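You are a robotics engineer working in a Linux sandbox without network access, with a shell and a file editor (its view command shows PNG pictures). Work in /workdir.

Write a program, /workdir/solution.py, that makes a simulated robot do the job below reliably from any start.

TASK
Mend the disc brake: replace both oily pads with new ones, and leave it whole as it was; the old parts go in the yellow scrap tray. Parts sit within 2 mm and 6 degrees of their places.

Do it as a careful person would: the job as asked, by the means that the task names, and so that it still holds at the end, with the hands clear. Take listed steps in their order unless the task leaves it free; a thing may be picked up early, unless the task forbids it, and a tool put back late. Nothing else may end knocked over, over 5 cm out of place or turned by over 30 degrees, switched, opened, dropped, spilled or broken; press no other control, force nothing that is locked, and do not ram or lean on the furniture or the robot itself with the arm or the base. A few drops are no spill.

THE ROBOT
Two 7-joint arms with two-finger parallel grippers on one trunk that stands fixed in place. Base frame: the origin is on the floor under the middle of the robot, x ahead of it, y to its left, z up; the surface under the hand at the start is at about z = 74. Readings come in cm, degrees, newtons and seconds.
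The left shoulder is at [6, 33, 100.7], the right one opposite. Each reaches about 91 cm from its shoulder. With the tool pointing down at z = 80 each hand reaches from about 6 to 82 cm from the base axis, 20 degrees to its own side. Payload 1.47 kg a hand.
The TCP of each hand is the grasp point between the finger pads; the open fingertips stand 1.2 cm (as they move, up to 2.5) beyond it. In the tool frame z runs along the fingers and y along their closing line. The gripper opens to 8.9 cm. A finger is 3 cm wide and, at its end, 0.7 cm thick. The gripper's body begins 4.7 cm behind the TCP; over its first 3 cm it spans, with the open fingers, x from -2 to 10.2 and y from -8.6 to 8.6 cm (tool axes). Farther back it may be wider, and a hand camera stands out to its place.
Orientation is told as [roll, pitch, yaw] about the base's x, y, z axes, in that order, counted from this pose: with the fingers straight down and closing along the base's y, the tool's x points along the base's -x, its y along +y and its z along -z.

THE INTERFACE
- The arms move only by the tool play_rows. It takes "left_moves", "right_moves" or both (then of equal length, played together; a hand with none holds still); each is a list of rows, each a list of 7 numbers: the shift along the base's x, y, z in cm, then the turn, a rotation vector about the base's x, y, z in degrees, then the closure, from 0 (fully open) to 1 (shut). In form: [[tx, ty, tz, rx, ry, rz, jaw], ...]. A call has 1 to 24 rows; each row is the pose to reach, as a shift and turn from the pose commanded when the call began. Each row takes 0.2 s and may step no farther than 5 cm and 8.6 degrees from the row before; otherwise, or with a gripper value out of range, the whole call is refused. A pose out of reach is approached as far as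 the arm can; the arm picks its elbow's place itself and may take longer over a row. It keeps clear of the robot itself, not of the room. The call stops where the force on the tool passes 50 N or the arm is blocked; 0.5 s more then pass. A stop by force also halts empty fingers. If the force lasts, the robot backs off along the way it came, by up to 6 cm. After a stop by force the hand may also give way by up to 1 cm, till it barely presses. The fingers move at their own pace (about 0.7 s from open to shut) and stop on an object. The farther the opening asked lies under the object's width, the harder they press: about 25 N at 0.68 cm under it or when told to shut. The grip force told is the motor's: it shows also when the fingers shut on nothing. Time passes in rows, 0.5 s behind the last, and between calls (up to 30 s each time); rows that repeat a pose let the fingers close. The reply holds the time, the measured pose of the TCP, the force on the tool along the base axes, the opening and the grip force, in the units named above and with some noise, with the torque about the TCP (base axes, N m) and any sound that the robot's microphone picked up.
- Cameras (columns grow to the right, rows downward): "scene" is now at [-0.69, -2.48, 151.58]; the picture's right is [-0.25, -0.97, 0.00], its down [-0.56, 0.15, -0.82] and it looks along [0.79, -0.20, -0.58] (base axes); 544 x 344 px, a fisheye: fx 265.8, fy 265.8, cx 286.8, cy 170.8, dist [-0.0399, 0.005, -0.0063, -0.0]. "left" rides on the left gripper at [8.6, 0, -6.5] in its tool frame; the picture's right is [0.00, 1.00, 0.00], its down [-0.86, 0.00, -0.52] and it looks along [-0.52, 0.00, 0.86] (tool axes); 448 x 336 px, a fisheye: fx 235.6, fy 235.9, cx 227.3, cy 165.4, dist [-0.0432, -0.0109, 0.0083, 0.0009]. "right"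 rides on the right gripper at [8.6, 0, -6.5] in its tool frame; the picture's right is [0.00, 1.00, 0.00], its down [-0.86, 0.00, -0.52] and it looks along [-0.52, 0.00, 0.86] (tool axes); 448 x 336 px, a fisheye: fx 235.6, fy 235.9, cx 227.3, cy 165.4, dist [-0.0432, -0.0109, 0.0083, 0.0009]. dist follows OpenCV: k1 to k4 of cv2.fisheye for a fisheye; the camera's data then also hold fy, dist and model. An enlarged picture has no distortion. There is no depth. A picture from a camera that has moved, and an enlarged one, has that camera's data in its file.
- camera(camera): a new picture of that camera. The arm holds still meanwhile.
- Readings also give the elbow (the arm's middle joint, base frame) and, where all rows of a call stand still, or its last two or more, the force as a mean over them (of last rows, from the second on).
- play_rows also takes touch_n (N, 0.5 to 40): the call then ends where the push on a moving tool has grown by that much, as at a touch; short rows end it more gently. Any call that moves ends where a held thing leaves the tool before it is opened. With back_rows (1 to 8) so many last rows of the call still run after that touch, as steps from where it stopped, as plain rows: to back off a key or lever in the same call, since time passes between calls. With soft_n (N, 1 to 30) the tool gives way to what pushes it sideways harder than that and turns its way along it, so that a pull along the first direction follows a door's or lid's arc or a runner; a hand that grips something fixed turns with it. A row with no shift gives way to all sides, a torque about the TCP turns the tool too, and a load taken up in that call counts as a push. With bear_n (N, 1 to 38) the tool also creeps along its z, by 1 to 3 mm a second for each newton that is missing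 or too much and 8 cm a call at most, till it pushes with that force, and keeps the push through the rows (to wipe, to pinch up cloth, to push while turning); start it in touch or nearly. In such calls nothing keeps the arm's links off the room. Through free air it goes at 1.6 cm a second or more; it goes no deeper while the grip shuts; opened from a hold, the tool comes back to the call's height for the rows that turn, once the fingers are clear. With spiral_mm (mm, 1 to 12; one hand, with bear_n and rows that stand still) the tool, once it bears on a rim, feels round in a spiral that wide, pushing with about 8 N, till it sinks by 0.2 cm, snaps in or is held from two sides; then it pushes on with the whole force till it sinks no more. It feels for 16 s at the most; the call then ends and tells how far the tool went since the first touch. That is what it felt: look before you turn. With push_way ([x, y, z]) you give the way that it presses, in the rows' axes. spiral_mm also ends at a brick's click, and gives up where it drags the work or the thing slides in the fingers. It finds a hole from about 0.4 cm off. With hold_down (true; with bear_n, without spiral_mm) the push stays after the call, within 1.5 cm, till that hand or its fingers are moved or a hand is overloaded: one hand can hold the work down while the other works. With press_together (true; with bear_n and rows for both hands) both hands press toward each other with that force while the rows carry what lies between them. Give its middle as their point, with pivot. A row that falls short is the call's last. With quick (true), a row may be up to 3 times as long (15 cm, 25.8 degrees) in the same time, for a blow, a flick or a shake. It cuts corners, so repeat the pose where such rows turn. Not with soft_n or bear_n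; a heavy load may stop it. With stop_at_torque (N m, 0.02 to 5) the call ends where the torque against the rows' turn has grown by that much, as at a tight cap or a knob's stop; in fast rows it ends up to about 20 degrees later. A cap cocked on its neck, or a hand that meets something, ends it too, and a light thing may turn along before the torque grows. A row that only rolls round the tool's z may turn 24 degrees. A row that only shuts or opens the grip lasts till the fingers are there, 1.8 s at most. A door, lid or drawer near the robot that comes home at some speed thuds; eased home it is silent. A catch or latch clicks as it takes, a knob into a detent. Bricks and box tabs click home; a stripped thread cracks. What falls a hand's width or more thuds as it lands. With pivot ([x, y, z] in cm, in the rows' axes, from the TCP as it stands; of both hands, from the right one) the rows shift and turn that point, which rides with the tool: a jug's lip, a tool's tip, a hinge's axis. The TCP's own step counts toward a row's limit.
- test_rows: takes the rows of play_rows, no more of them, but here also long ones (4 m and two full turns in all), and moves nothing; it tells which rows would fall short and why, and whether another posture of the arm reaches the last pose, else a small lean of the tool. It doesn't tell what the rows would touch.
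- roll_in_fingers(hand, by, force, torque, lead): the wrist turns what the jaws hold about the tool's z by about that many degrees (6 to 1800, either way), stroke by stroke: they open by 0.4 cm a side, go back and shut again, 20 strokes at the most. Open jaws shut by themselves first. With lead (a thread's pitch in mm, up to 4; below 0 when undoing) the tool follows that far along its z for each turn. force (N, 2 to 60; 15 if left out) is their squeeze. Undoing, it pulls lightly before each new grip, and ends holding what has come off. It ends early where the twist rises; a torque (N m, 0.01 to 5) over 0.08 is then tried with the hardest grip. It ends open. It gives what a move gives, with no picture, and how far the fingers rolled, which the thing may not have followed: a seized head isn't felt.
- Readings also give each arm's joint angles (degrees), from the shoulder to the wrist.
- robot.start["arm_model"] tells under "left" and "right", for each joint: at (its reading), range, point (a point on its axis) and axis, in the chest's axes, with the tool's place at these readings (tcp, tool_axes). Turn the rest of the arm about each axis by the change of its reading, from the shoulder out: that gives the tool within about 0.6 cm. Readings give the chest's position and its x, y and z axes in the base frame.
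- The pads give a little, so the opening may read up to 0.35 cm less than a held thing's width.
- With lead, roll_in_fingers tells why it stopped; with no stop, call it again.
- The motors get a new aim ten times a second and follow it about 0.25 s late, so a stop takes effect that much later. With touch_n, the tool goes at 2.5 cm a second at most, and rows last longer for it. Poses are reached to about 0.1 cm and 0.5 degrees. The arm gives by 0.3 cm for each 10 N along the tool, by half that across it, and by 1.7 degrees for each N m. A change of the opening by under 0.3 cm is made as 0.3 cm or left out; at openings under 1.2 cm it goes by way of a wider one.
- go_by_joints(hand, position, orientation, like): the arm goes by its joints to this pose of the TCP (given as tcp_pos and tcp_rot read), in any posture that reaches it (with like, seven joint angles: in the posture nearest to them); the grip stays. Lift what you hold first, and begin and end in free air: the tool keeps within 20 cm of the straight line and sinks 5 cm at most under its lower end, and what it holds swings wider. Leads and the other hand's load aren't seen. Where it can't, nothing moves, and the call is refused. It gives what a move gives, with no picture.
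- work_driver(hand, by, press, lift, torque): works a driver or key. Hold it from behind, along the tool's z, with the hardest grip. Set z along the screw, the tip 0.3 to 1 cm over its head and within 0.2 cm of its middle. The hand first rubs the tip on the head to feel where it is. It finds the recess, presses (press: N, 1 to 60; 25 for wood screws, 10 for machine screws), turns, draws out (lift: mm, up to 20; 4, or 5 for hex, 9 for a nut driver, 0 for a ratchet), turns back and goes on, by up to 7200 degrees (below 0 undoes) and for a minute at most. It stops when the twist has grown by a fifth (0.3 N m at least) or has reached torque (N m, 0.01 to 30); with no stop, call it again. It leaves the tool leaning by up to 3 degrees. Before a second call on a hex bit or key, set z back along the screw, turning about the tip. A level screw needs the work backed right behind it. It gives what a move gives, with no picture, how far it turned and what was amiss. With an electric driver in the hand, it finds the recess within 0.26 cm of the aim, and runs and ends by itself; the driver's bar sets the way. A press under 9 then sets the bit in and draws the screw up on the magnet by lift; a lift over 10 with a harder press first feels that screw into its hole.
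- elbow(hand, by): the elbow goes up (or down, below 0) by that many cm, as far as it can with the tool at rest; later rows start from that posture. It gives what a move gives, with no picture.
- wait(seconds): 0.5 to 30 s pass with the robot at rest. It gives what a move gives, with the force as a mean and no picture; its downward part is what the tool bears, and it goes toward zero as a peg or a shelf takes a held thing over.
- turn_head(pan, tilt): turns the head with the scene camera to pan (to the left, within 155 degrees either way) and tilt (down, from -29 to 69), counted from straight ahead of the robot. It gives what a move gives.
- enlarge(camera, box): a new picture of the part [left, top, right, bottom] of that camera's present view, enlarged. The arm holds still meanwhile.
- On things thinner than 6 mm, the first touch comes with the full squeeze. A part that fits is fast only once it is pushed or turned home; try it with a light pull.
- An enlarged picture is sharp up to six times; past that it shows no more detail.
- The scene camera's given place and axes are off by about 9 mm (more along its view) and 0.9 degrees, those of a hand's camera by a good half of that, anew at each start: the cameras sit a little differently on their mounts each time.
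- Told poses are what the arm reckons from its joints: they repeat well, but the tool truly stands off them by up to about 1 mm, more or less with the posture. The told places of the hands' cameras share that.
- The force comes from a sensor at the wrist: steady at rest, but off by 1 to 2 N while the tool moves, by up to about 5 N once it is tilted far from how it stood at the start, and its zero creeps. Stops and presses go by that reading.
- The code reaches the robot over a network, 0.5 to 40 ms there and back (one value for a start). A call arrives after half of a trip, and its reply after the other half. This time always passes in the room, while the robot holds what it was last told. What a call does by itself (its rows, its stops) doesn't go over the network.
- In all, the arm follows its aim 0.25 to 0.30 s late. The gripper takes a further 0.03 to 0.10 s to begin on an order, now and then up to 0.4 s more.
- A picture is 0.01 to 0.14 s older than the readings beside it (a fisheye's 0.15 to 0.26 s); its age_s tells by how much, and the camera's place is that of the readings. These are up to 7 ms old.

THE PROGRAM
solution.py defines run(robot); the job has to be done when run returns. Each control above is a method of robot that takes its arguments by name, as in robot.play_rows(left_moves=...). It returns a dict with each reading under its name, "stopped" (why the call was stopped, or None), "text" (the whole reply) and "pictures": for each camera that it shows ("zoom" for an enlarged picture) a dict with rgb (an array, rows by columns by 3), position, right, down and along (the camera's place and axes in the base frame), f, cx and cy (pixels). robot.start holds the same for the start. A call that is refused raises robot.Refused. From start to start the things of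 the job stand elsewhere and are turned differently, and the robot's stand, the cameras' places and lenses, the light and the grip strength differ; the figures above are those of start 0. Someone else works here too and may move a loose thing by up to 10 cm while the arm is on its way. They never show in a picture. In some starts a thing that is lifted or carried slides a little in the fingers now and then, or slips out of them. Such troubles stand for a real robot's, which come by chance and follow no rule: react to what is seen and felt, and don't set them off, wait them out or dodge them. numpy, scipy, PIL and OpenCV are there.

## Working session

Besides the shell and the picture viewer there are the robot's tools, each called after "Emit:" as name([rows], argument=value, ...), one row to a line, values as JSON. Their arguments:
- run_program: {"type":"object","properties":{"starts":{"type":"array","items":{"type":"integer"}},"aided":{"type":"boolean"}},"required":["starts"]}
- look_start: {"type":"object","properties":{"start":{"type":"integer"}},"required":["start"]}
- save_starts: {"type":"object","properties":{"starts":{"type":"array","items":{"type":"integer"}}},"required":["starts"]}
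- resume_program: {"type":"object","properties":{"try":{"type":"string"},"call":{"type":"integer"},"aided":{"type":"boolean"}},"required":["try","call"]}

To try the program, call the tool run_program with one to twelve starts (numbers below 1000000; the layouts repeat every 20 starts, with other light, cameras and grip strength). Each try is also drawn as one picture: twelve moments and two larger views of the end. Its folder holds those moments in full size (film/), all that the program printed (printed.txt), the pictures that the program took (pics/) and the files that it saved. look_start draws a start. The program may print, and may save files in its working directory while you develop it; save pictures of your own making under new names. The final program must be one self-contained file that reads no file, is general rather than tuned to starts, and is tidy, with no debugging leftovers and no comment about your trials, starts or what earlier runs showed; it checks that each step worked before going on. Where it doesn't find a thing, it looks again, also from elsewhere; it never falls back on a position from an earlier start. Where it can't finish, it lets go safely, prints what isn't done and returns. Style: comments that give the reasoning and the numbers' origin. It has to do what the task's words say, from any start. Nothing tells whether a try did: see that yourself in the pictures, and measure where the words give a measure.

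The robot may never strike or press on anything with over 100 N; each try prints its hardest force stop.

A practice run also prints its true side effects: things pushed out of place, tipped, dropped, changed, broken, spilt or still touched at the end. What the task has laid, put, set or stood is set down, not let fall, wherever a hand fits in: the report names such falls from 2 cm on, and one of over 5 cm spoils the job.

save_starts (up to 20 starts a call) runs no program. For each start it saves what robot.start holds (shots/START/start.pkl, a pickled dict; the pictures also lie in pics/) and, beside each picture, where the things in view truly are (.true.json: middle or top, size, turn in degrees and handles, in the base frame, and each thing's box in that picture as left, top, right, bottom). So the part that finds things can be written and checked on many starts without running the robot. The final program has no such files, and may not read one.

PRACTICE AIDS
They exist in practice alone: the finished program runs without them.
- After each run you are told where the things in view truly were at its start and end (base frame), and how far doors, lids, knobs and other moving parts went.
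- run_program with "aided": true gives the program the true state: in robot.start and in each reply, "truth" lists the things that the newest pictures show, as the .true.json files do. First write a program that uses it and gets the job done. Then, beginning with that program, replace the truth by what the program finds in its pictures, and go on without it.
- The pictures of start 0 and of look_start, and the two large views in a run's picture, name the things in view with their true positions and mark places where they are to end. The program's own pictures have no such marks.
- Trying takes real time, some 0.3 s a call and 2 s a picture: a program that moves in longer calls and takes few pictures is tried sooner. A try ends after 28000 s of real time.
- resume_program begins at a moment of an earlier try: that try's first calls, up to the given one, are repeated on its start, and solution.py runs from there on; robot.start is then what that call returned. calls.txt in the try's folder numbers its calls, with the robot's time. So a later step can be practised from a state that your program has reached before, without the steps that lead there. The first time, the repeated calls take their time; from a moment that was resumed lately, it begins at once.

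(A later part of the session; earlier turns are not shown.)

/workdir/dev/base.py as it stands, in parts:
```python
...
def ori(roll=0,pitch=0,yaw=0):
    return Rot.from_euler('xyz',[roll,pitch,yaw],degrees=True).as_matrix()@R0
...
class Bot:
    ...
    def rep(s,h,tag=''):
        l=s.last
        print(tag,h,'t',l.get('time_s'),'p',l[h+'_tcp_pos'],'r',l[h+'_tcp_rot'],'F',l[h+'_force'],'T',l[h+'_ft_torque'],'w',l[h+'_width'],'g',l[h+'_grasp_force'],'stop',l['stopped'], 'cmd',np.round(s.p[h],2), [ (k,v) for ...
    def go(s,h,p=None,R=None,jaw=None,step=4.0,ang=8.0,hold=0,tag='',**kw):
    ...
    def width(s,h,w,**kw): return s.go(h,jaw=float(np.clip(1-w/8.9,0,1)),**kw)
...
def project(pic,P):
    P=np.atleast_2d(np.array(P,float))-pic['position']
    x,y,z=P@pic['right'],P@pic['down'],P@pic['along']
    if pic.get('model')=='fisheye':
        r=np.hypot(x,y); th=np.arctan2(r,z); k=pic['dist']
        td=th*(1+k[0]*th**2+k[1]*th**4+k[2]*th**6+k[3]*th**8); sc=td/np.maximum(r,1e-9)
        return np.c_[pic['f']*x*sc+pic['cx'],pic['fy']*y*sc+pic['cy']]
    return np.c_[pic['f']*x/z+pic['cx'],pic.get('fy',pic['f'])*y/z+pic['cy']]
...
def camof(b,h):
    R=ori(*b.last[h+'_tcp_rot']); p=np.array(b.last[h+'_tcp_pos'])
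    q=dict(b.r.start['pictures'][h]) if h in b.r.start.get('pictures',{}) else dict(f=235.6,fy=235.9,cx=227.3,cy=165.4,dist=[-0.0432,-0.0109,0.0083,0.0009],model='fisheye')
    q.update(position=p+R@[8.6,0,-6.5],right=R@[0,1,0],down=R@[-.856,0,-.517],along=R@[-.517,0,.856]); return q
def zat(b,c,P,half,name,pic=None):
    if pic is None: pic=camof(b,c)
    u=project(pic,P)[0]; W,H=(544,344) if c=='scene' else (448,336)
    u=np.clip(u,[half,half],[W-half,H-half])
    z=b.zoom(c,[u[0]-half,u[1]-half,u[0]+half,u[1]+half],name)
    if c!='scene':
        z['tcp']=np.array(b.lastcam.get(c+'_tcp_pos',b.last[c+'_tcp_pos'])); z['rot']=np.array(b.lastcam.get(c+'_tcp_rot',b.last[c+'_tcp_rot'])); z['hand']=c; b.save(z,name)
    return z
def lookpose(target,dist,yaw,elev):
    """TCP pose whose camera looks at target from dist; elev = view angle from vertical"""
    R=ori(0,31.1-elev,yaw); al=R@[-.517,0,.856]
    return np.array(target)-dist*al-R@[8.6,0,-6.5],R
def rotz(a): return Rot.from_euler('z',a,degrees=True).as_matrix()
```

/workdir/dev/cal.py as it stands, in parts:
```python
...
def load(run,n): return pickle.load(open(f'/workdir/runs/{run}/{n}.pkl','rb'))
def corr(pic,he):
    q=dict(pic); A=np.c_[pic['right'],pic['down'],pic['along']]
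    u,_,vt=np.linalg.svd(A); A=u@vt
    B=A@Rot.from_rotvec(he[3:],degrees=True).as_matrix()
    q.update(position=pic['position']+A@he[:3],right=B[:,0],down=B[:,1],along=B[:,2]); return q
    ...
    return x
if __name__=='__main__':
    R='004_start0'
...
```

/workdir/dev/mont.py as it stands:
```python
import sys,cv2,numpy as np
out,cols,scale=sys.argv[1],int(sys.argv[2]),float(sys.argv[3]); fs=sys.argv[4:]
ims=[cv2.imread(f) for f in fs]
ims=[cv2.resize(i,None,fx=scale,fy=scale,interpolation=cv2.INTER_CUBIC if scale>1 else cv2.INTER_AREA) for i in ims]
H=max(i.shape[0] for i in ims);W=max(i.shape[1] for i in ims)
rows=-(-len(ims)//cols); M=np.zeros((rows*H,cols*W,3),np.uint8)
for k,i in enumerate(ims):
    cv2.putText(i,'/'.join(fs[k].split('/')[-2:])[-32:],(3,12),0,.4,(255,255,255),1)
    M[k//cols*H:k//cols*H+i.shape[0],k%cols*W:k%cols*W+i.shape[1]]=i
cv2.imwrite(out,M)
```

View /workdir/pics/m.png

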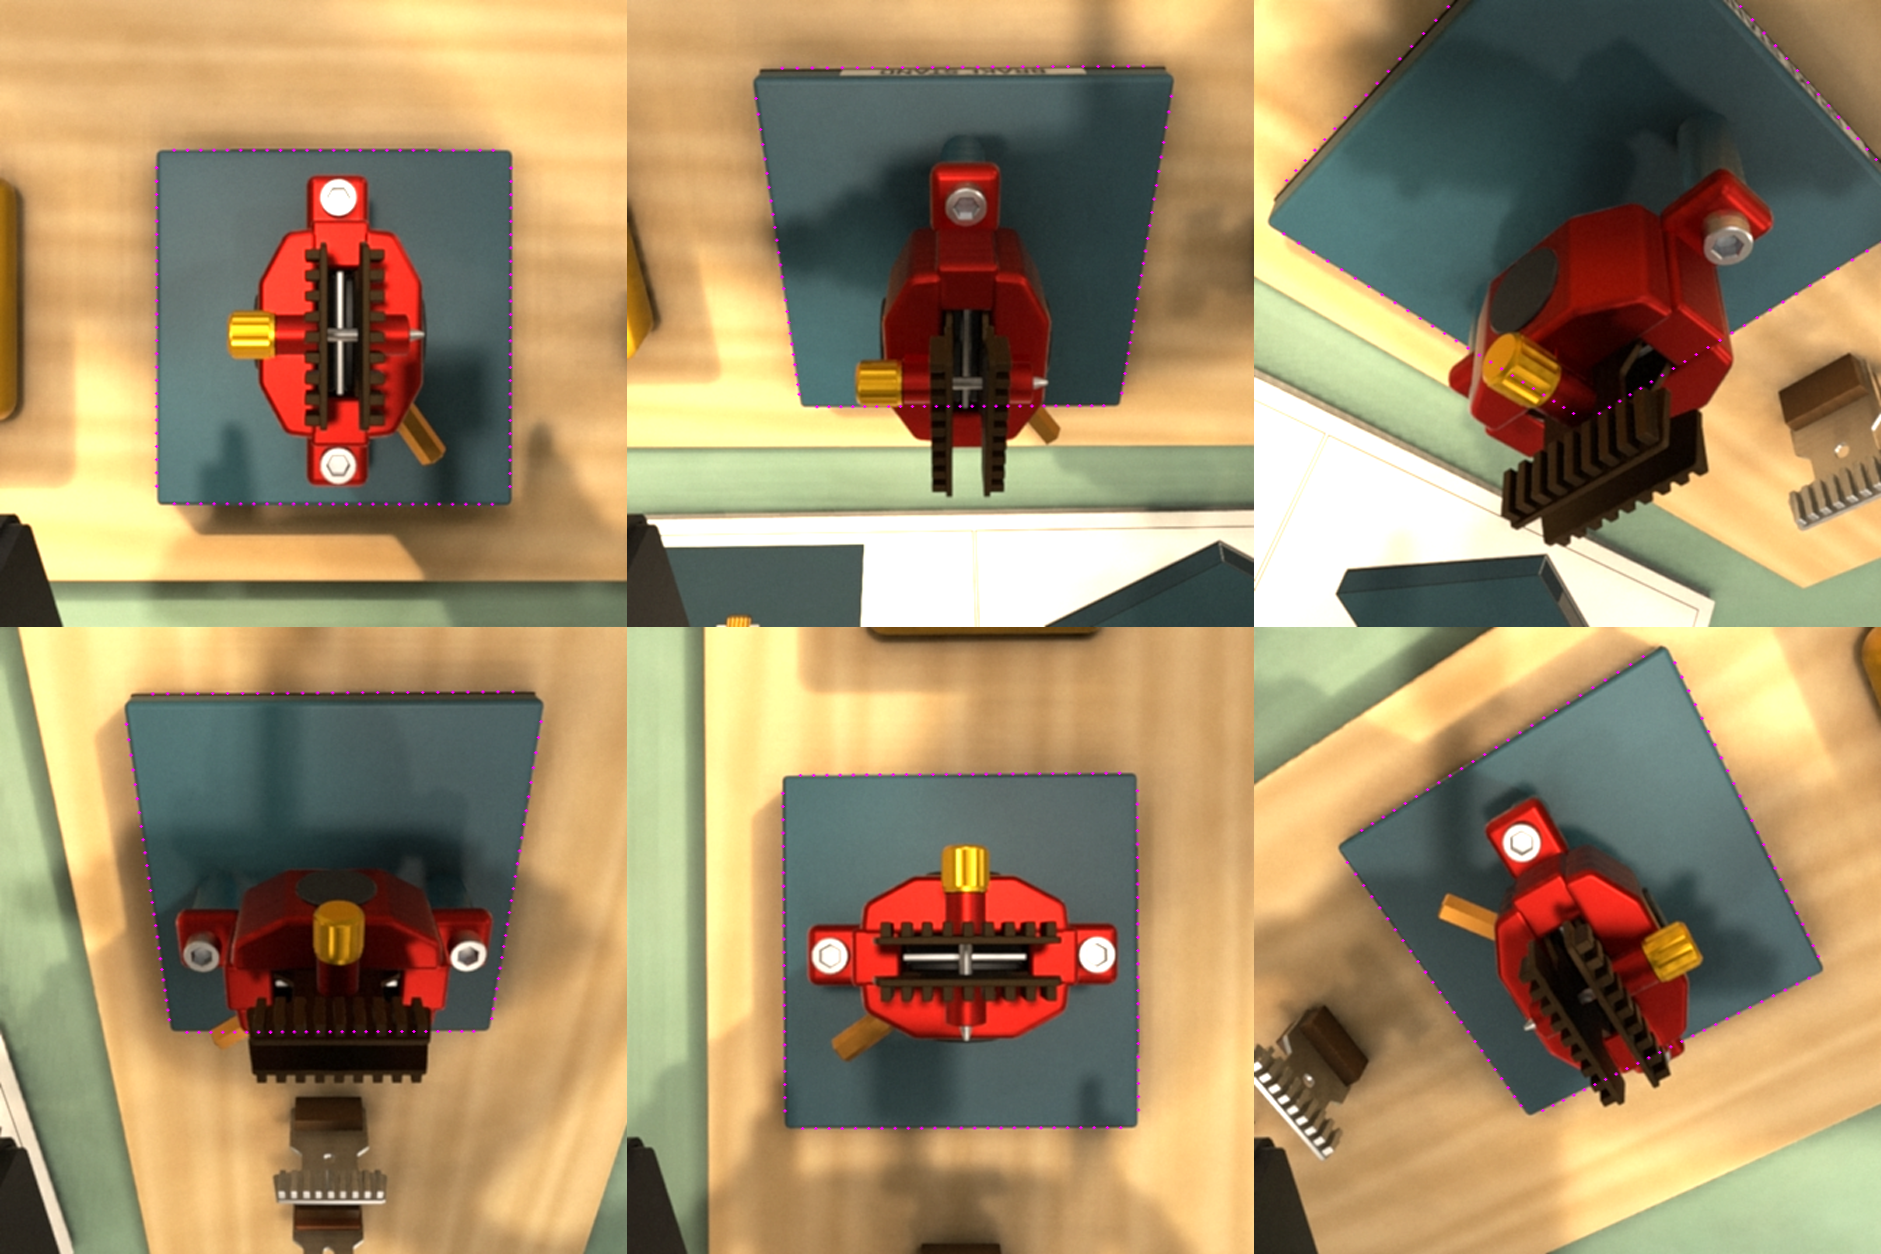

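```bash
cd /workdir/dev && cat >> cal.py <<'EOF'
def warp(q,O,A,B,ra,rb,sc=100,gain=1.5,label=''):
    a=np.arange(ra[0],ra[1],1/sc); b=np.arange(rb[1],rb[0],-1/sc)
    P=np.array(O,float)+a[None,:,None]*np.array(A,float)+b[:,None,None]*np.array(B,float)
    u=project(q,P.reshape(-1,3)).reshape(len(b),len(a),2).astype(np.float32)
    im=cv2.remap(q['rgb'][:,:,::-1].copy(),u[...,0],u[...,1],cv2.INTER_CUBIC)
    im=(255*(im/255.)**(1/gain)).astype(np.uint8); ov=im.copy()
    for v in np.arange(np.ceil(ra[0]*2)/2,ra[1],.5):
        x=int(round((v-ra[0])*sc)); cv2.line(ov,(x,0),(x,len(b)),(255,255,0),1); cv2.putText(im,'%g'%v,(x+1,10),0,.35,(0,255,255),1);cv2.putText(ov,'%g'%v,(x+1,10),0,.35,(0,255,255),1)
    for v in np.arange(np.ceil(rb[0]*2)/2,rb[1],.5):
        y=int(round((rb[1]-v)*sc)); cv2.line(ov,(0,y),(len(a),y),(255,255,0),1); cv2.putText(im,'%g'%v,(1,y-1),0,.35,(0,255,255),1);cv2.putText(ov,'%g'%v,(1,y-1),0,.35,(0,255,255),1)
    im=cv2.addWeighted(im,.7,ov,.3,0); cv2.putText(im,label,(30,len(b)-5),0,.45,(255,255,255),1); return im
def tile(ims,cols,name='/workdir/pics/m.png'):
    H=max(i.shape[0] for i in ims);W=max(i.shape[1] for i in ims)
    M=np.zeros((-(-len(ims)//cols)*H,cols*W,3),np.uint8)
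    for k,i in enumerate(ims): M[k//cols*H:k//cols*H+i.shape[0],k%cols*W:k%cols*W+i.shape[1]]=i
    cv2.imwrite(name,M)
X,Y,Z=np.eye(3)
np.set_printoptions(suppress=True,linewidth=150,precision=3)
EOF
python3 - <<'EOF'
import re
s=open('/workdir/dev/cal.py').read()
i=s.index("if __name__"); j=s.index("def warp")
open('/workdir/dev/cal.py','w').write(s[:i]+s[j:])
EOF
cat > t2.py <<'EOF'
from cal import *
R='004_start0'
he=np.array([-0.582,-0.505,1.051,-0.315,-0.164,0.264]); C=np.array([45.648,1.979,0])
L=lambda n:corr(load(R,n),he)
ims=[warp(L('cl1'),C+[0,0,82.3],Y,-X,(-3,3),(-3,3),label='z=82.3'),
 warp(L('cl1'),C+[0,0,84.3],Y,-X,(-3,3),(-3,3),label='z=84.3'),
 warp(L('cl3'),C,Y,Z,(-3,3),(79.5,85.5),label='x=0'),
 warp(L('np3'),C+[0,16.9,0],X,Z,(-3,3),(74.3,80.3),label='y=16.9'),
 warp(L('cl6'),C+[0,-0.55,0],X,Z,(-3,3),(79.5,85.5),label='y=-.55'),
 warp(L('np1'),C+[-1.3,11,0],Y,Z,(-3,3),(74.3,80.3),label='x=-1.3'),
]
tile(ims,3)
EOF
python3 t2.py
```

```text
(no output)
```

View /workdir/pics/m.png

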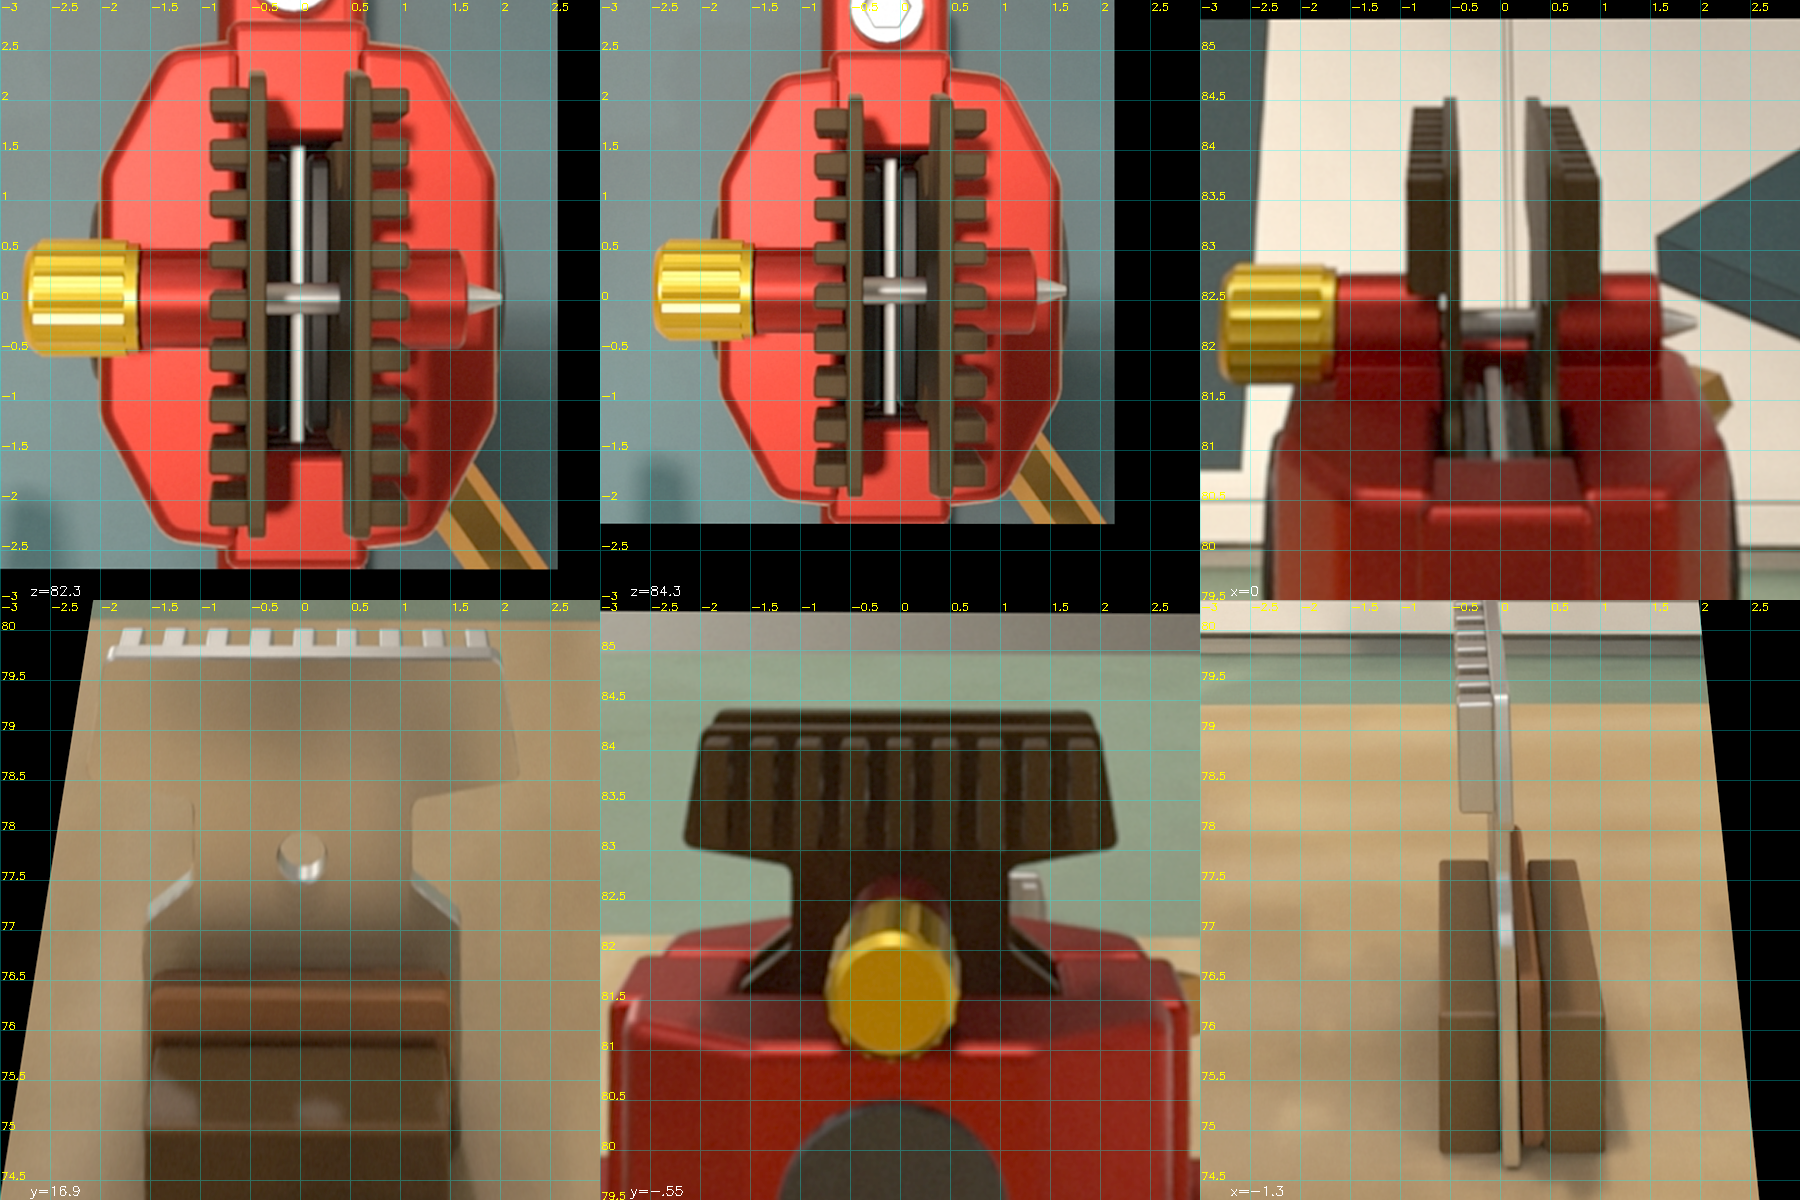

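```bash
cd /workdir/dev && grep -n "right" ../runs/004_start0/printed.txt | grep " right t" | head -16 | cut -c1-150; cat > t3.py <<'EOF'
from cal import *
R='004_start0'
he=np.array([-0.582,-0.505,1.051,-0.315,-0.164,0.264])
L=lambda n:corr(load(R,n),he)
O=np.array([54,-6,93.]); a=rotz(-35)@Y; d=rotz(-35)@X
ims=[warp(L('fing0'),O-1.5*d,a,Z,(2,7),(-3,3),label='8.9'),warp(L('fing1'),O-1.5*d,a,Z,(-3,3),(-3,3),label='4.2'),warp(L('fing2'),O-1.5*d,a,Z,(-2,2),(-3,3),label='1.0'),warp(L('fing4'),O-.4*d,a,Z,(-2,2),(-3,3),label='0')]
M=np.hstack(ims); cv2.imwrite('/workdir/pics/m.png',cv2.resize(M,None,fx=.8,fy=.8,interpolation=cv2.INTER_AREA))
EOF
python3 t3.py
```

```text
1: right t 1.2 p [39.95, -30.03, 104.94] r [0.1, -0.1, 0.0] F [-0.1, -0.2, -0.2] T [0.02, -0.01, 0.0] w 8.87 g 0.1 stop None cmd [ 40. -30. 105.] []
24: right t 5.7 p [54.04, -6.04, 93.0] r [-0.1, 0.2, -35.0] F [-0.7, -0.3, -0.1] T [0.07, -0.12, -0.01] w 8.87 g 0.1 stop None cmd [54. -6. 93.] []
25: right t 7.4 p [53.95, -6.04, 93.0] r [0.1, 0.2, -34.9] F [-0.3, -0.3, -0.2] T [0.04, -0.05, 0.0] w 8.87 g 0.1 stop None cmd [54. -6. 93.] []
26: right t 8.2 p [53.95, -6.04, 92.99] r [0.1, 0.2, -34.9] F [-0.3, -0.2, -0.3] T [0.02, -0.06, -0.01] w 8.87 g 0.0 stop None cmd [54. -6. 93.] []
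27: right t 10.3 p [53.95, -6.04, 92.99] r [0.1, 0.2, -34.9] F [-0.2, -0.3, -0.1] T [0.05, -0.03, 0.0] w 4.2 g 0.0 stop None cmd [54. -6. 93.] []
28: right t 11.1 p [53.95, -6.04, 92.99] r [0.1, 0.2, -34.9] F [-0.3, -0.3, -0.2] T [0.04, -0.05, 0.0] w 4.2 g 0.0 stop None cmd [54. -6. 93.] []
29: right t 13.3 p [53.95, -6.04, 92.99] r [0.1, 0.2, -34.9] F [-0.1, -0.3, 0.0] T [0.04, -0.01, 0.0] w 1.0 g 0.0 stop None cmd [54. -6. 93.] []
30: right t 14.1 p [53.95, -6.04, 92.99] r [0.1, 0.2, -34.9] F [-0.2, -0.3, -0.2] T [0.04, -0.04, 0.0] w 1.0 g 0.0 stop None cmd [54. -6. 93.] []
31: right t 15.2 p [58.0, -9.94, 100.01] r [0.2, 0.2, -34.8] F [-0.3, -0.1, -0.2] T [0.01, -0.04, 0.0] w 1.0 g 0.0 stop None cmd [ 58. -10. 100.] []
32: right t 18.1 p [57.98, -9.99, 99.97] r [0.0, 0.0, -125.1] F [-0.3, -0.2, 0.0] T [0.03, -0.04, 0.0] w 1.0 g 0.0 stop None cmd [ 58. -10. 100.] []
33: right t 19.2 p [53.94, -6.0, 93.0] r [0.0, -0.1, -125.0] F [0.1, -0.2, -0.1] T [0.04, 0.01, 0.01] w 1.0 g 0.1 stop None cmd [54. -6. 93.] []
34: right t 21.2 p [53.94, -5.99, 93.0] r [0.0, 0.0, -125.0] F [0.0, -0.3, 0.0] T [0.05, 0.0, 0.01] w 4.2 g 0.1 stop None cmd [54. -6. 93.] []
35: right t 23.2 p [53.94, -5.99, 93.0] r [0.0, 0.0, -125.0] F [0.2, -0.1, 0.2] T [0.02, 0.03, 0.01] w 1.0 g 0.1 stop None cmd [54. -6. 93.] []
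36: right t 25.2 p [53.94, -5.99, 93.0] r [0.0, 0.0, -125.0] F [0.1, 0.0, 0.0] T [0.01, 0.02, 0.01] w 0.0 g 19.7 stop None cmd [54. -6. 93.] []
38: right t 26.4 p [58.0, -10.01, 99.96] r [-0.1, 0.0, -124.9] F [-0.1, 0.2, -0.2] T [-0.02, -0.03, 0.0] w 0.0 g 19.5 stop None cmd [ 58. -10. 100.] [
39: right t 29.3 p [34.98, -44.02, 105.0] r [0.1, -0.1, -90.2] F [-0.3, 0.0, -0.1] T [-0.01, -0.03, 0.0] w 0.0 g 18.7 stop None cmd [ 35. -44. 105.] [
```

View /workdir/pics/m.png

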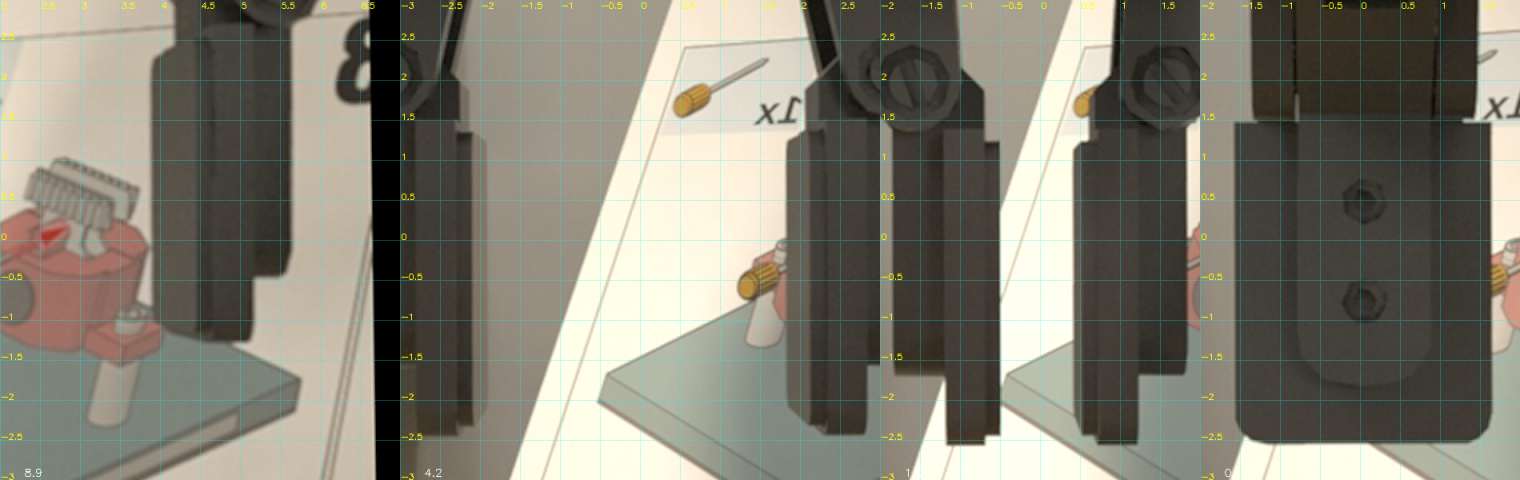

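```bash
cd /workdir && cat > dev/e3.py <<'EOF'
def run(robot):
    b=Bot(robot); C=np.array([45.55,2.0,0])
    b.go('right',C+[0,-3.27,95],ori(0,0,-90),jaw=1-2.4/8.9)
    b.go('left',*lookpose(C+[0,-2,82.3],24,-30,70))
    b.go('right',C+[0,-3.27,86],hold=1)
    b.go('right',C+[0,-3.27,84.25],touch_n=6,hold=2)
    zat(b,'left',C+[0,-2,82.3],45,'a0')
    b.go('right',jaw=1,hold=3,tag='grip')
    zat(b,'left',C+[0,-2,82.3],45,'a1')
    zat(b,'right',C+[0,-1,82.3],60,'a2')
    for d in (.1,.1,.1,.2,.2,.3,.5,.5,.5,.5,.5,1):
        b.go('right',b.p['right']+[0,-d,0],hold=3,tag='pull')
    zat(b,'left',C+[0,-3.5,82.3],45,'a3')
    zat(b,'right',C+[0,-3,82.3],60,'a4')
    print(b.lastcam['truth'])
    b.go('right',b.p['right']+[0,-3,3])
    b.go('left',b.p['left']+[0,5,8])
    b.go('right',[30,-32,95])
    b.go('left',C+[0,0,95],ori(0,0,90),jaw=1-5.4/8.9)
    zat(b,'left',C+[0,0,82.3],60,'a5')
    b.go('left',C+[0,0,84.9],hold=2,step=2)
    b.go('left',jaw=1,hold=3,tag='grip')
    zat(b,'left',C+[0,0,82.3],70,'a6')
    for d in (.1,.2,.3,.5,.5,.5,1):
        b.go('left',b.p['left']+[0,0,d],hold=3,tag='lift')
    zat(b,'left',C+[0,0,84],70,'a7')
    print(b.lastcam['truth'])
EOF
cat dev/base.py dev/e3.py > solution.py
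```

```text
(no output)
```

Emit:
run_program(starts=[0], aided=true)

```text
start 0: the program ran to its end; ended at 47 s after 38 calls; force stops 0; side effects: oily pad left is still touched; oily pad right is still touched; brake pin is still touched; picture: runs/005_start0/film.png
truly, at the start (base frame, cm): new silver pad middle [45.5, 19.0, 77.3], turned -90.0 degrees; new silver pad middle [45.5, 13.0, 77.3], turned 90.0 degrees; pad pin middle [45.5, 1.7, 82.3], turned 0.0 degrees; oily pad middle [45.5, 2.5, 81.9], turned -90.0 degrees; oily pad middle [45.5, 1.5, 81.9], turned 90.0 degrees; scrap tray top [44.5, -14.5, 75.3], turned -90.0 degrees; yellow scrap tray middle [44.5, -14.5, 75.9], turned -90.0 degrees; brake caliper middle [45.5, 2.0, 78.8], turned -90.0 degrees; brake board middle [43.5, 2.0, 75.1], turned -90.0 degrees; brake leaflet middle [68.6, 2.9, 87.3], turned -89.0 degrees; green lead middle [58.7, -41.0, 74.3]
truly, at the end (base frame, cm): new silver pad middle [45.5, 19.0, 77.3], turned -90.0 degrees; new silver pad middle [45.5, 13.0, 77.3], turned 90.0 degrees; pad pin middle [30.0, -29.1, 93.1], turned 0.0 degrees; oily pad middle [45.6, 2.4, 85.0], turned -90.0 degrees; oily pad middle [45.6, 1.4, 85.0], turned 90.0 degrees; scrap tray top [44.5, -14.5, 75.3], turned -90.0 degrees; brake caliper middle [45.5, 1.9, 78.8], turned -90.0 degrees; brake board middle [43.5, 2.0, 75.1], turned -90.0 degrees; yellow scrap tray middle [44.5, -14.5, 75.9], turned -90.0 degrees; brake leaflet middle [68.6, 2.9, 87.3], turned -89.0 degrees; green lead middle [58.7, -41.0, 74.3]; red lead middle [58.7, -53.4, 74.3]
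 85.16] r [0.1, -0.1, 90.1] F [0.4, 0.2, -0.3] T [-0.04, 0.06, 0.0] w 4.17 g 24.4 stop None cmd [45.55  2.   85.2 ] []
lift left t 41.7 p [45.54, 2.04, 85.43] r [0.1, -0.1, 90.1] F [0.1, -0.3, 0.0] T [0.04, 0.01, 0.0] w 4.17 g 24.9 stop None cmd [45.55  2.   85.5 ] []
lift left t 43.0 p [45.57, 2.02, 86.02] r [0.1, 0.0, 90.1] F [0.1, 0.2, -0.5] T [-0.05, 0.06, -0.01] w 4.17 g 24.8 stop None cmd [45.55  2.   86.  ] []
lift left t 44.4 p [45.56, 2.02, 86.5] r [0.0, -0.1, 90.1] F [0.1, 0.1, -0.6] T [-0.01, 0.02, 0.0] w 4.17 g 24.6 stop None cmd [45.55  2.   86.5 ] []
lift left t 45.7 p [45.53, 2.03, 87.03] r [0.0, -0.1, 90.1] F [0.2, 0.1, -0.2] T [-0.02, 0.03, -0.01] w 4.17 g 24.8 stop None cmd [45.55  2.   87.  ] []
lift left t 47.0 p [45.6, 2.03, 87.95] r [0.1, -0.1, 90.2] F [0.3, -0.1, -0.3] T [0.01, 0.04, 0.0] w 4.17 g 25.4 stop None cmd [45.55  2.   88.  ] []
[{'name': 'new silver pad', 'centre': [45.5, 19.0, 77.3], 'size': [0.7, 4.2, 4.8], 'yaw': -90.0, 'tilt': 1, 'foot_top_z': [74.9, 79.7]}, {'name': 'new silver pad', 'centre': [45.5, 13.0, 77.3], 'size': [0.7, 4.2, 4.8], 'yaw': 90.0, 'tilt': 1, 'foot_top_z': [74.9, 79.7]}, {'name': 'pad pin', 'centre': [30.0, -29.1, 93.1], 'size': [1.1, 1.0, 4.7], 'yaw': 0.0, 'tilt': 90, 'foot_top_z': [92.6, 93.6]}, {'name': 'oily pad', 'centre': [45.6, 2.4, 85.0], 'size': [0.7, 4.2, 4.8], 'yaw': -90.0, 'tilt': 0, 'foot_top_z': [82.6, 87.4]}, {'name': 'oily pad', 'centre': [45.6, 1.4, 85.0], 'size': [0.7, 4.2, 4.8], 'yaw': 90.0, 'tilt': 0, 'foot_top_z': [82.6, 87.4]}, {'name': 'scrap tray', 'top': [44.5, -14.5, 75.3], 'size': [10.4, 7.9], 'yaw': -90.0}, {'name': 'brake caliper', 'centre': [45.5, 1.9, 78.8], 'size': [12.0, 12.0, 7.9], 'yaw': -90.0, 'tilt': 0, 'foot_top_z': [74.9, 82.8]}, {'name': 'brake board', 'centre': [43.5, 2.0,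 75.1], 'size': [46.0, 22.0, 2.3], 'yaw': -90.0, 'tilt': 0, 'foot_top_z': [74.0, 76.3]}, {'name': 'yellow scrap tray', 'centre': [44.5, -14.5, 75.9], 'size': [11.0, 8.5, 2.0], 'yaw': -90.0, 'tilt': 0, 'foot_top_z': [74.9, 76.9]}, {'name': 'brake leaflet', 'centre': [68.6, 2.9, 87.3], 'size': [42.0, 19.3, 26.5], 'yaw': -89.0, 'tilt': 0, 'foot_top_z': [74.0, 100.5]}, {'name': 'green lead', 'centre': [58.7, -41.0, 74.3], 'corners': [[51.3, -38.9, 74.2], [51.1, -42.6, 74.2], [68.1, -44.0, 74.6], [68.1, -38.0, 74.6]], 'top_z': 74.7}, {'name': 'red lead', 'centre': [58.7, -53.4, 74.3], 'corners': [[52.4, -50.5, 74.2], [51.5, -55.9, 74.2], [68.1, -56.4, 74.6], [68.1, -50.4, 74.6]], 'top_z': 74.7}]
```

```bash
cd /workdir/runs/005_start0; grep -v "^\[{" printed.txt | cut -c1-125; python3 ../../dev/mont.py ../../pics/m.png 4 1 a0.png a1.png a2.png a3.png a4.png a5.png a6.png a7.png
```

```text
 right t 3.0 p [45.54, -1.31, 94.88] r [-0.2, -0.1, -90.3] F [-0.2, -0.4, -0.8] T [0.04, -0.04, 0.0] w 2.36 g 0.0 stop None c
 left t 4.9 p [35.35, 5.92, 90.81] r [0.0, -38.8, -29.8] F [0.7, -0.2, 0.0] T [0.05, 0.07, 0.0] w 8.87 g 0.0 stop None cmd [3
 right t 6.2 p [45.59, -1.35, 85.95] r [-0.2, 0.0, -90.1] F [-0.2, -0.1, -0.1] T [0.02, -0.04, 0.0] w 2.36 g 0.1 stop None cm
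 right t 7.9 p [45.58, -1.3, 84.21] r [-0.2, 0.0, -90.1] F [-0.3, -0.3, -0.1] T [0.05, -0.04, 0.0] w 2.36 g 0.1 stop None cmd
grip right t 9.7 p [45.56, -1.3, 84.2] r [-0.2, 0.0, -90.0] F [-1.2, -0.7, -0.1] T [0.07, -0.03, 0.02] w 1.09 g 24.9 stop Non
pull right t 11.1 p [45.55, -1.31, 84.2] r [-0.1, 0.0, -90.1] F [0.3, 2.0, -0.1] T [0.07, -0.06, -0.03] w 1.09 g 25.0 stop No
pull right t 12.4 p [45.54, -1.31, 84.2] r [-0.1, 0.1, -90.1] F [0.2, 1.9, 0.0] T [0.1, -0.06, -0.02] w 1.09 g 25.0 stop None
pull right t 13.7 p [45.55, -1.32, 84.2] r [-0.2, 0.1, -90.0] F [-0.2, 3.8, -0.1] T [0.09, -0.06, -0.01] w 1.09 g 25.1 stop N
pull right t 15.1 p [45.53, -1.56, 84.23] r [-0.1, 0.2, -90.0] F [0.6, 4.9, -0.3] T [0.05, -0.05, -0.03] w 1.09 g 24.8 stop N
pull right t 16.4 p [45.49, -1.73, 84.24] r [-0.1, 0.2, -90.1] F [1.1, 4.8, -0.2] T [0.07, -0.06, -0.04] w 1.09 g 25.0 stop N
pull right t 17.7 p [45.52, -2.04, 84.22] r [-0.2, 0.2, -90.0] F [0.1, 4.7, -0.5] T [0.08, -0.06, -0.01] w 1.09 g 25.0 stop N
pull right t 19.1 p [45.5, -2.56, 84.25] r [-0.2, 0.2, -89.9] F [0.2, 5.0, -0.2] T [0.03, -0.01, -0.01] w 1.09 g 25.2 stop No
pull right t 20.4 p [45.51, -3.31, 84.24] r [-0.2, 0.0, -90.0] F [-0.7, 0.6, -0.3] T [-0.02, 0.0, 0.04] w 1.09 g 24.9 stop No
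pull right t 21.7 p [45.52, -3.77, 84.27] r [-0.2, 0.0, -90.1] F [-0.3, 0.1, 0.0] T [-0.04, 0.0, 0.01] w 1.09 g 24.2 stop Non
pull right t 23.1 p [45.56, -4.27, 84.29] r [-0.2, 0.0, -90.1] F [-0.1, 0.0, 0.0] T [0.01, -0.01, 0.0] w 1.09 g 25.0 stop Non
pull right t 24.4 p [45.55, -4.81, 84.24] r [-0.2, 0.0, -90.1] F [-0.2, 0.1, -0.2] T [-0.02, -0.03, 0.0] w 1.09 g 25.0 stop N
pull right t 25.7 p [45.51, -5.75, 84.23] r [-0.2, 0.0, -90.1] F [-0.3, -0.3, 0.0] T [0.04, -0.03, 0.0] w 1.09 g 25.3 stop No
 right t 26.7 p [45.49, -8.79, 87.23] r [-0.2, 0.0, -90.1] F [-0.3, -0.2, -0.3] T [0.01, -0.04, 0.0] w 1.09 g 25.0 stop None 
 left t 27.9 p [35.28, 10.85, 98.85] r [0.0, -39.1, -30.1] F [0.1, 0.1, -0.1] T [0.0, -0.01, -0.01] w 8.87 g 0.1 stop None cm
 right t 30.0 p [30.05, -31.98, 94.9] r [-0.1, 0.0, -90.1] F [-0.2, 0.1, -0.1] T [-0.03, -0.02, -0.01] w 1.09 g 25.1 stop Non
 left t 33.7 p [45.56, 1.9, 94.97] r [0.0, -0.1, 89.8] F [0.5, -0.1, -0.2] T [0.01, 0.06, -0.01] w 5.41 g 0.1 stop None cmd [
 left t 35.9 p [45.57, 2.04, 84.86] r [0.1, -0.1, 90.2] F [0.6, -0.2, -0.1] T [0.03, 0.08, 0.0] w 5.41 g 0.2 stop None cmd [4
grip left t 37.6 p [45.56, 2.02, 84.87] r [0.1, -0.1, 90.1] F [0.3, -0.2, 0.0] T [0.0, 0.12, 0.0] w 4.17 g 25.5 stop None cmd
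lift left t 39.0 p [45.57, 2.01, 84.97] r [0.1, -0.1, 90.1] F [0.7, 0.0, -0.3] T [-0.01, 0.1, 0.0] w 4.17 g 25.1 stop None cm
lift left t 40.4 p [45.55, 1.99, 85.16] r [0.1, -0.1, 90.1] F [0.4, 0.2, -0.3] T [-0.04, 0.06, 0.0] w 4.17 g 24.4 stop None c
lift left t 41.7 p [45.54, 2.04, 85.43] r [0.1, -0.1, 90.1] F [0.1, -0.3, 0.0] T [0.04, 0.01, 0.0] w 4.17 g 24.9 stop None cm
lift left t 43.0 p [45.57, 2.02, 86.02] r [0.1, 0.0, 90.1] F [0.1, 0.2, -0.5] T [-0.05, 0.06, -0.01] w 4.17 g 24.8 stop None 
lift left t 44.4 p [45.56, 2.02, 86.5] r [0.0, -0.1, 90.1] F [0.1, 0.1, -0.6] T [-0.01, 0.02, 0.0] w 4.17 g 24.6 stop None cm
lift left t 45.7 p [45.53, 2.03, 87.03] r [0.0, -0.1, 90.1] F [0.2, 0.1, -0.2] T [-0.02, 0.03, -0.01] w 4.17 g 24.8 stop None
lift left t 47.0 p [45.6, 2.03, 87.95] r [0.1, -0.1, 90.2] F [0.3, -0.1, -0.3] T [0.01, 0.04, 0.0] w 4.17 g 25.4 stop None cm
```

View /workdir/pics/m.png

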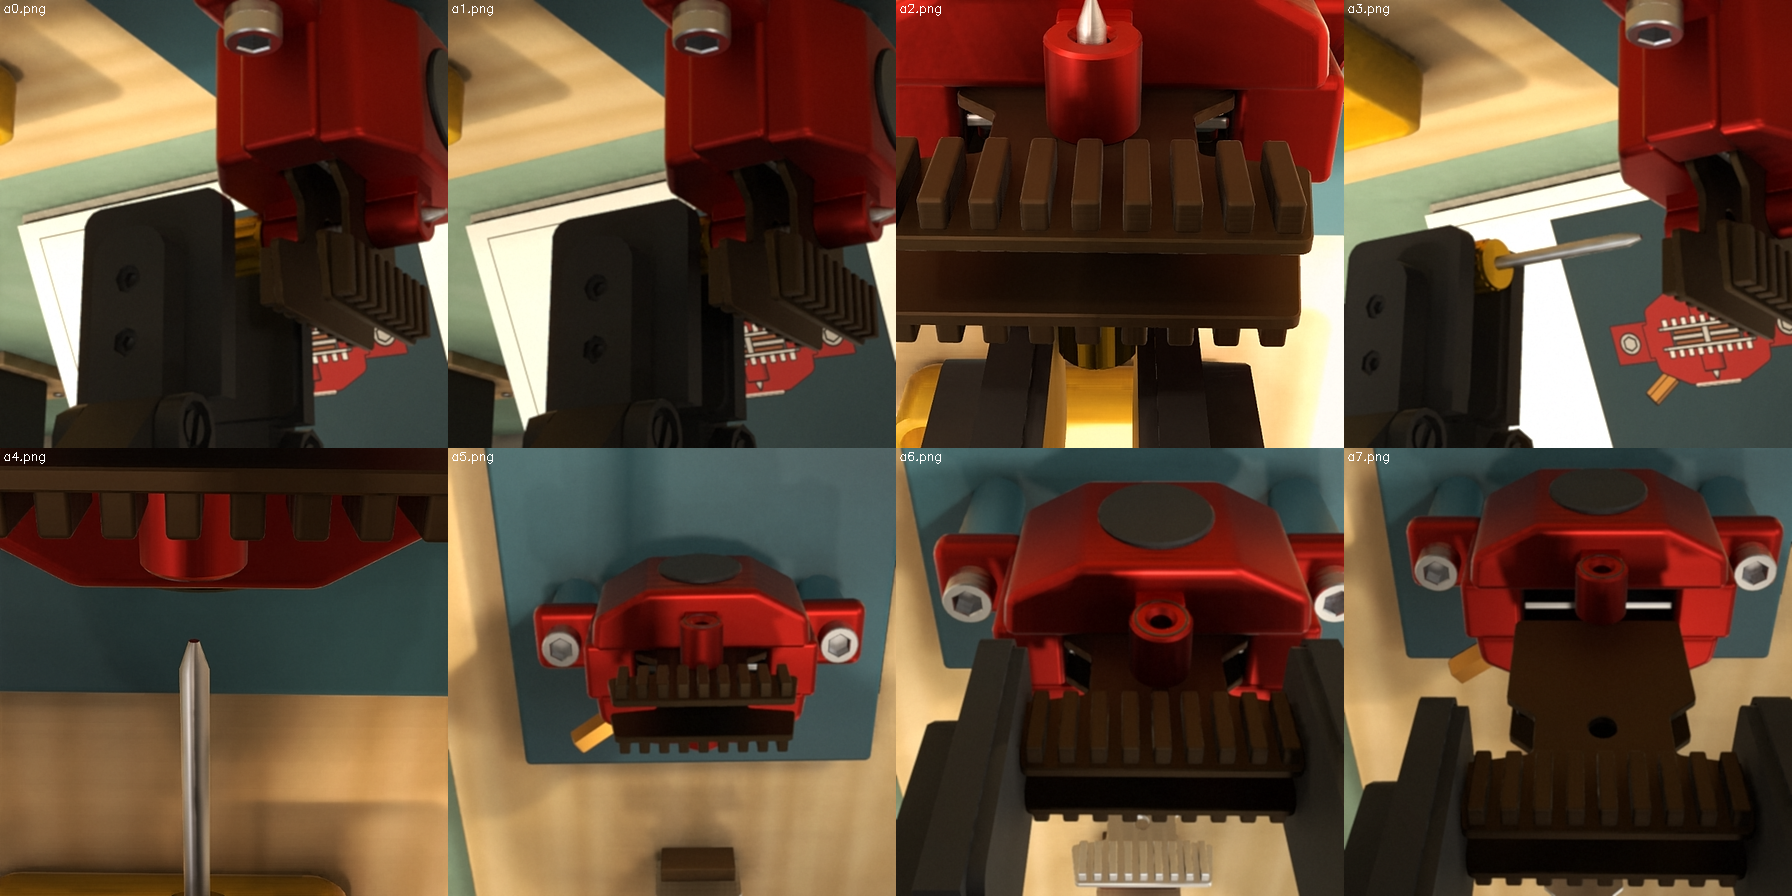

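```bash
cd /workdir && cat >> dev/base.py <<'EOF'
def tr(r,*names):
    print('  T:',' | '.join(f"{t['name'][:5]} {t['centre']} y{t.get('yaw')} t{t.get('tilt')}" for t in r.get('truth',[]) if any(n in t['name'] for n in names) and 'centre' in t))
EOF
python3 - <<'EOF'
s=open('/workdir/dev/base.py').read()
i=s.index("        print(tag,h,"); j=s.index("    def go(")
s=s[:i]+"        if tag: print(tag,h[0],l[h+'_tcp_pos'],l[h+'_tcp_rot'],'F',l[h+'_force'],'w',l[h+'_width'],'g',l[h+'_grasp_force'],l['stopped'] or '', [x for x in l['text'].split('\\n') if not x.startswith(('left_','right_','chest','time_s','head pan','truth'))] or '')\n"+s[j:]
open('/workdir/dev/base.py','w').write(s)
EOF
cat > dev/e4.py <<'EOF'
def run(robot):
    b=Bot(robot); C=np.array([45.55,2.0,0])
    b.go('left',b.p['left']+[0,0,2])
    # lay down
    R=ori(0,-55,90); z=R[:,2]
    foot=np.array([44.5,-17.0,75.3+.45])
    b.go('left',foot+[0,0,7]-z*5.4,R,tag='over'); tr(b.last,'oily')
    b.go('left',foot+[0,0,-.6]-z*5.4,touch_n=2,tag='down'); tr(b.last,'oily')
    b.width('left',4.8,hold=3,tag='open'); tr(b.last,'oily')
    b.go('left',b.p['left']+[0,0,10],tag='up')
    zat(b,'left',[44.5,-14.5,75.3],80,'b0'); tr(b.lastcam,'oily')
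    for i,(d,yaw,el,half) in enumerate([(18,0,0,40),(17,90,0,40),(16,90,40,45),(16,0,40,45),(20,90,75,40)]):
        b.go('left',*lookpose(C+[0,0,81.5],d,yaw,el),hold=2,jaw=0.3)
        zat(b,'left',C+[0,0,81.5],half,'slot%d'%i,pic=corr(camof(b,'left'),HE))
    b.go('left',C+[0,0,95],ori(0,0,90),jaw=1-5.4/8.9)
    b.go('left',C+[0,11,90])
    b.go('left',C+[0,11,84.5-4.6],hold=2,step=2)
    b.go('left',jaw=1,hold=3,tag='grip');zat(b,'left',C+[0,11,78],70,'b1'); tr(b.lastcam,'new')
    b.go('left',b.p['left']+[0,0,8],tag='lift'); tr(b.last,'new')
    b.go('left',C+[0,-.5,87.5],hold=2,tag='hover');zat(b,'left',C+[0,0,83],70,'b2'); tr(b.lastcam,'new','calip')
    for dx,dy in [(0,0),(0,.05),(0,.1),(0,.15),(0,.2),(0,.3),(0,-.05),(0,-.1),(0,-.15),(0,-.2),(.1,0),(.2,0),(.3,0),(-.1,0),(-.2,0),(-.3,0)]:
        b.go('left',C+[dx,dy-.5,87.2],hold=1)
        b.go('left',C+[dx,dy-.5,84.2],touch_n=2.5,tag=f'try {dx} {dy}'); tr(b.last,'new','calip')
        b.go('left',[*b.p['left'][:2],87.2])
HE=np.array([-0.582,-0.505,1.051,-0.315,-0.164,0.264])
def corr(pic,he):
    q=dict(pic); A=np.c_[pic['right'],pic['down'],pic['along']]
    q.update(position=pic['position']+A@he[:3]); return q
EOF
cat dev/base.py dev/e4.py > solution.py
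```

```text
(no output)
```

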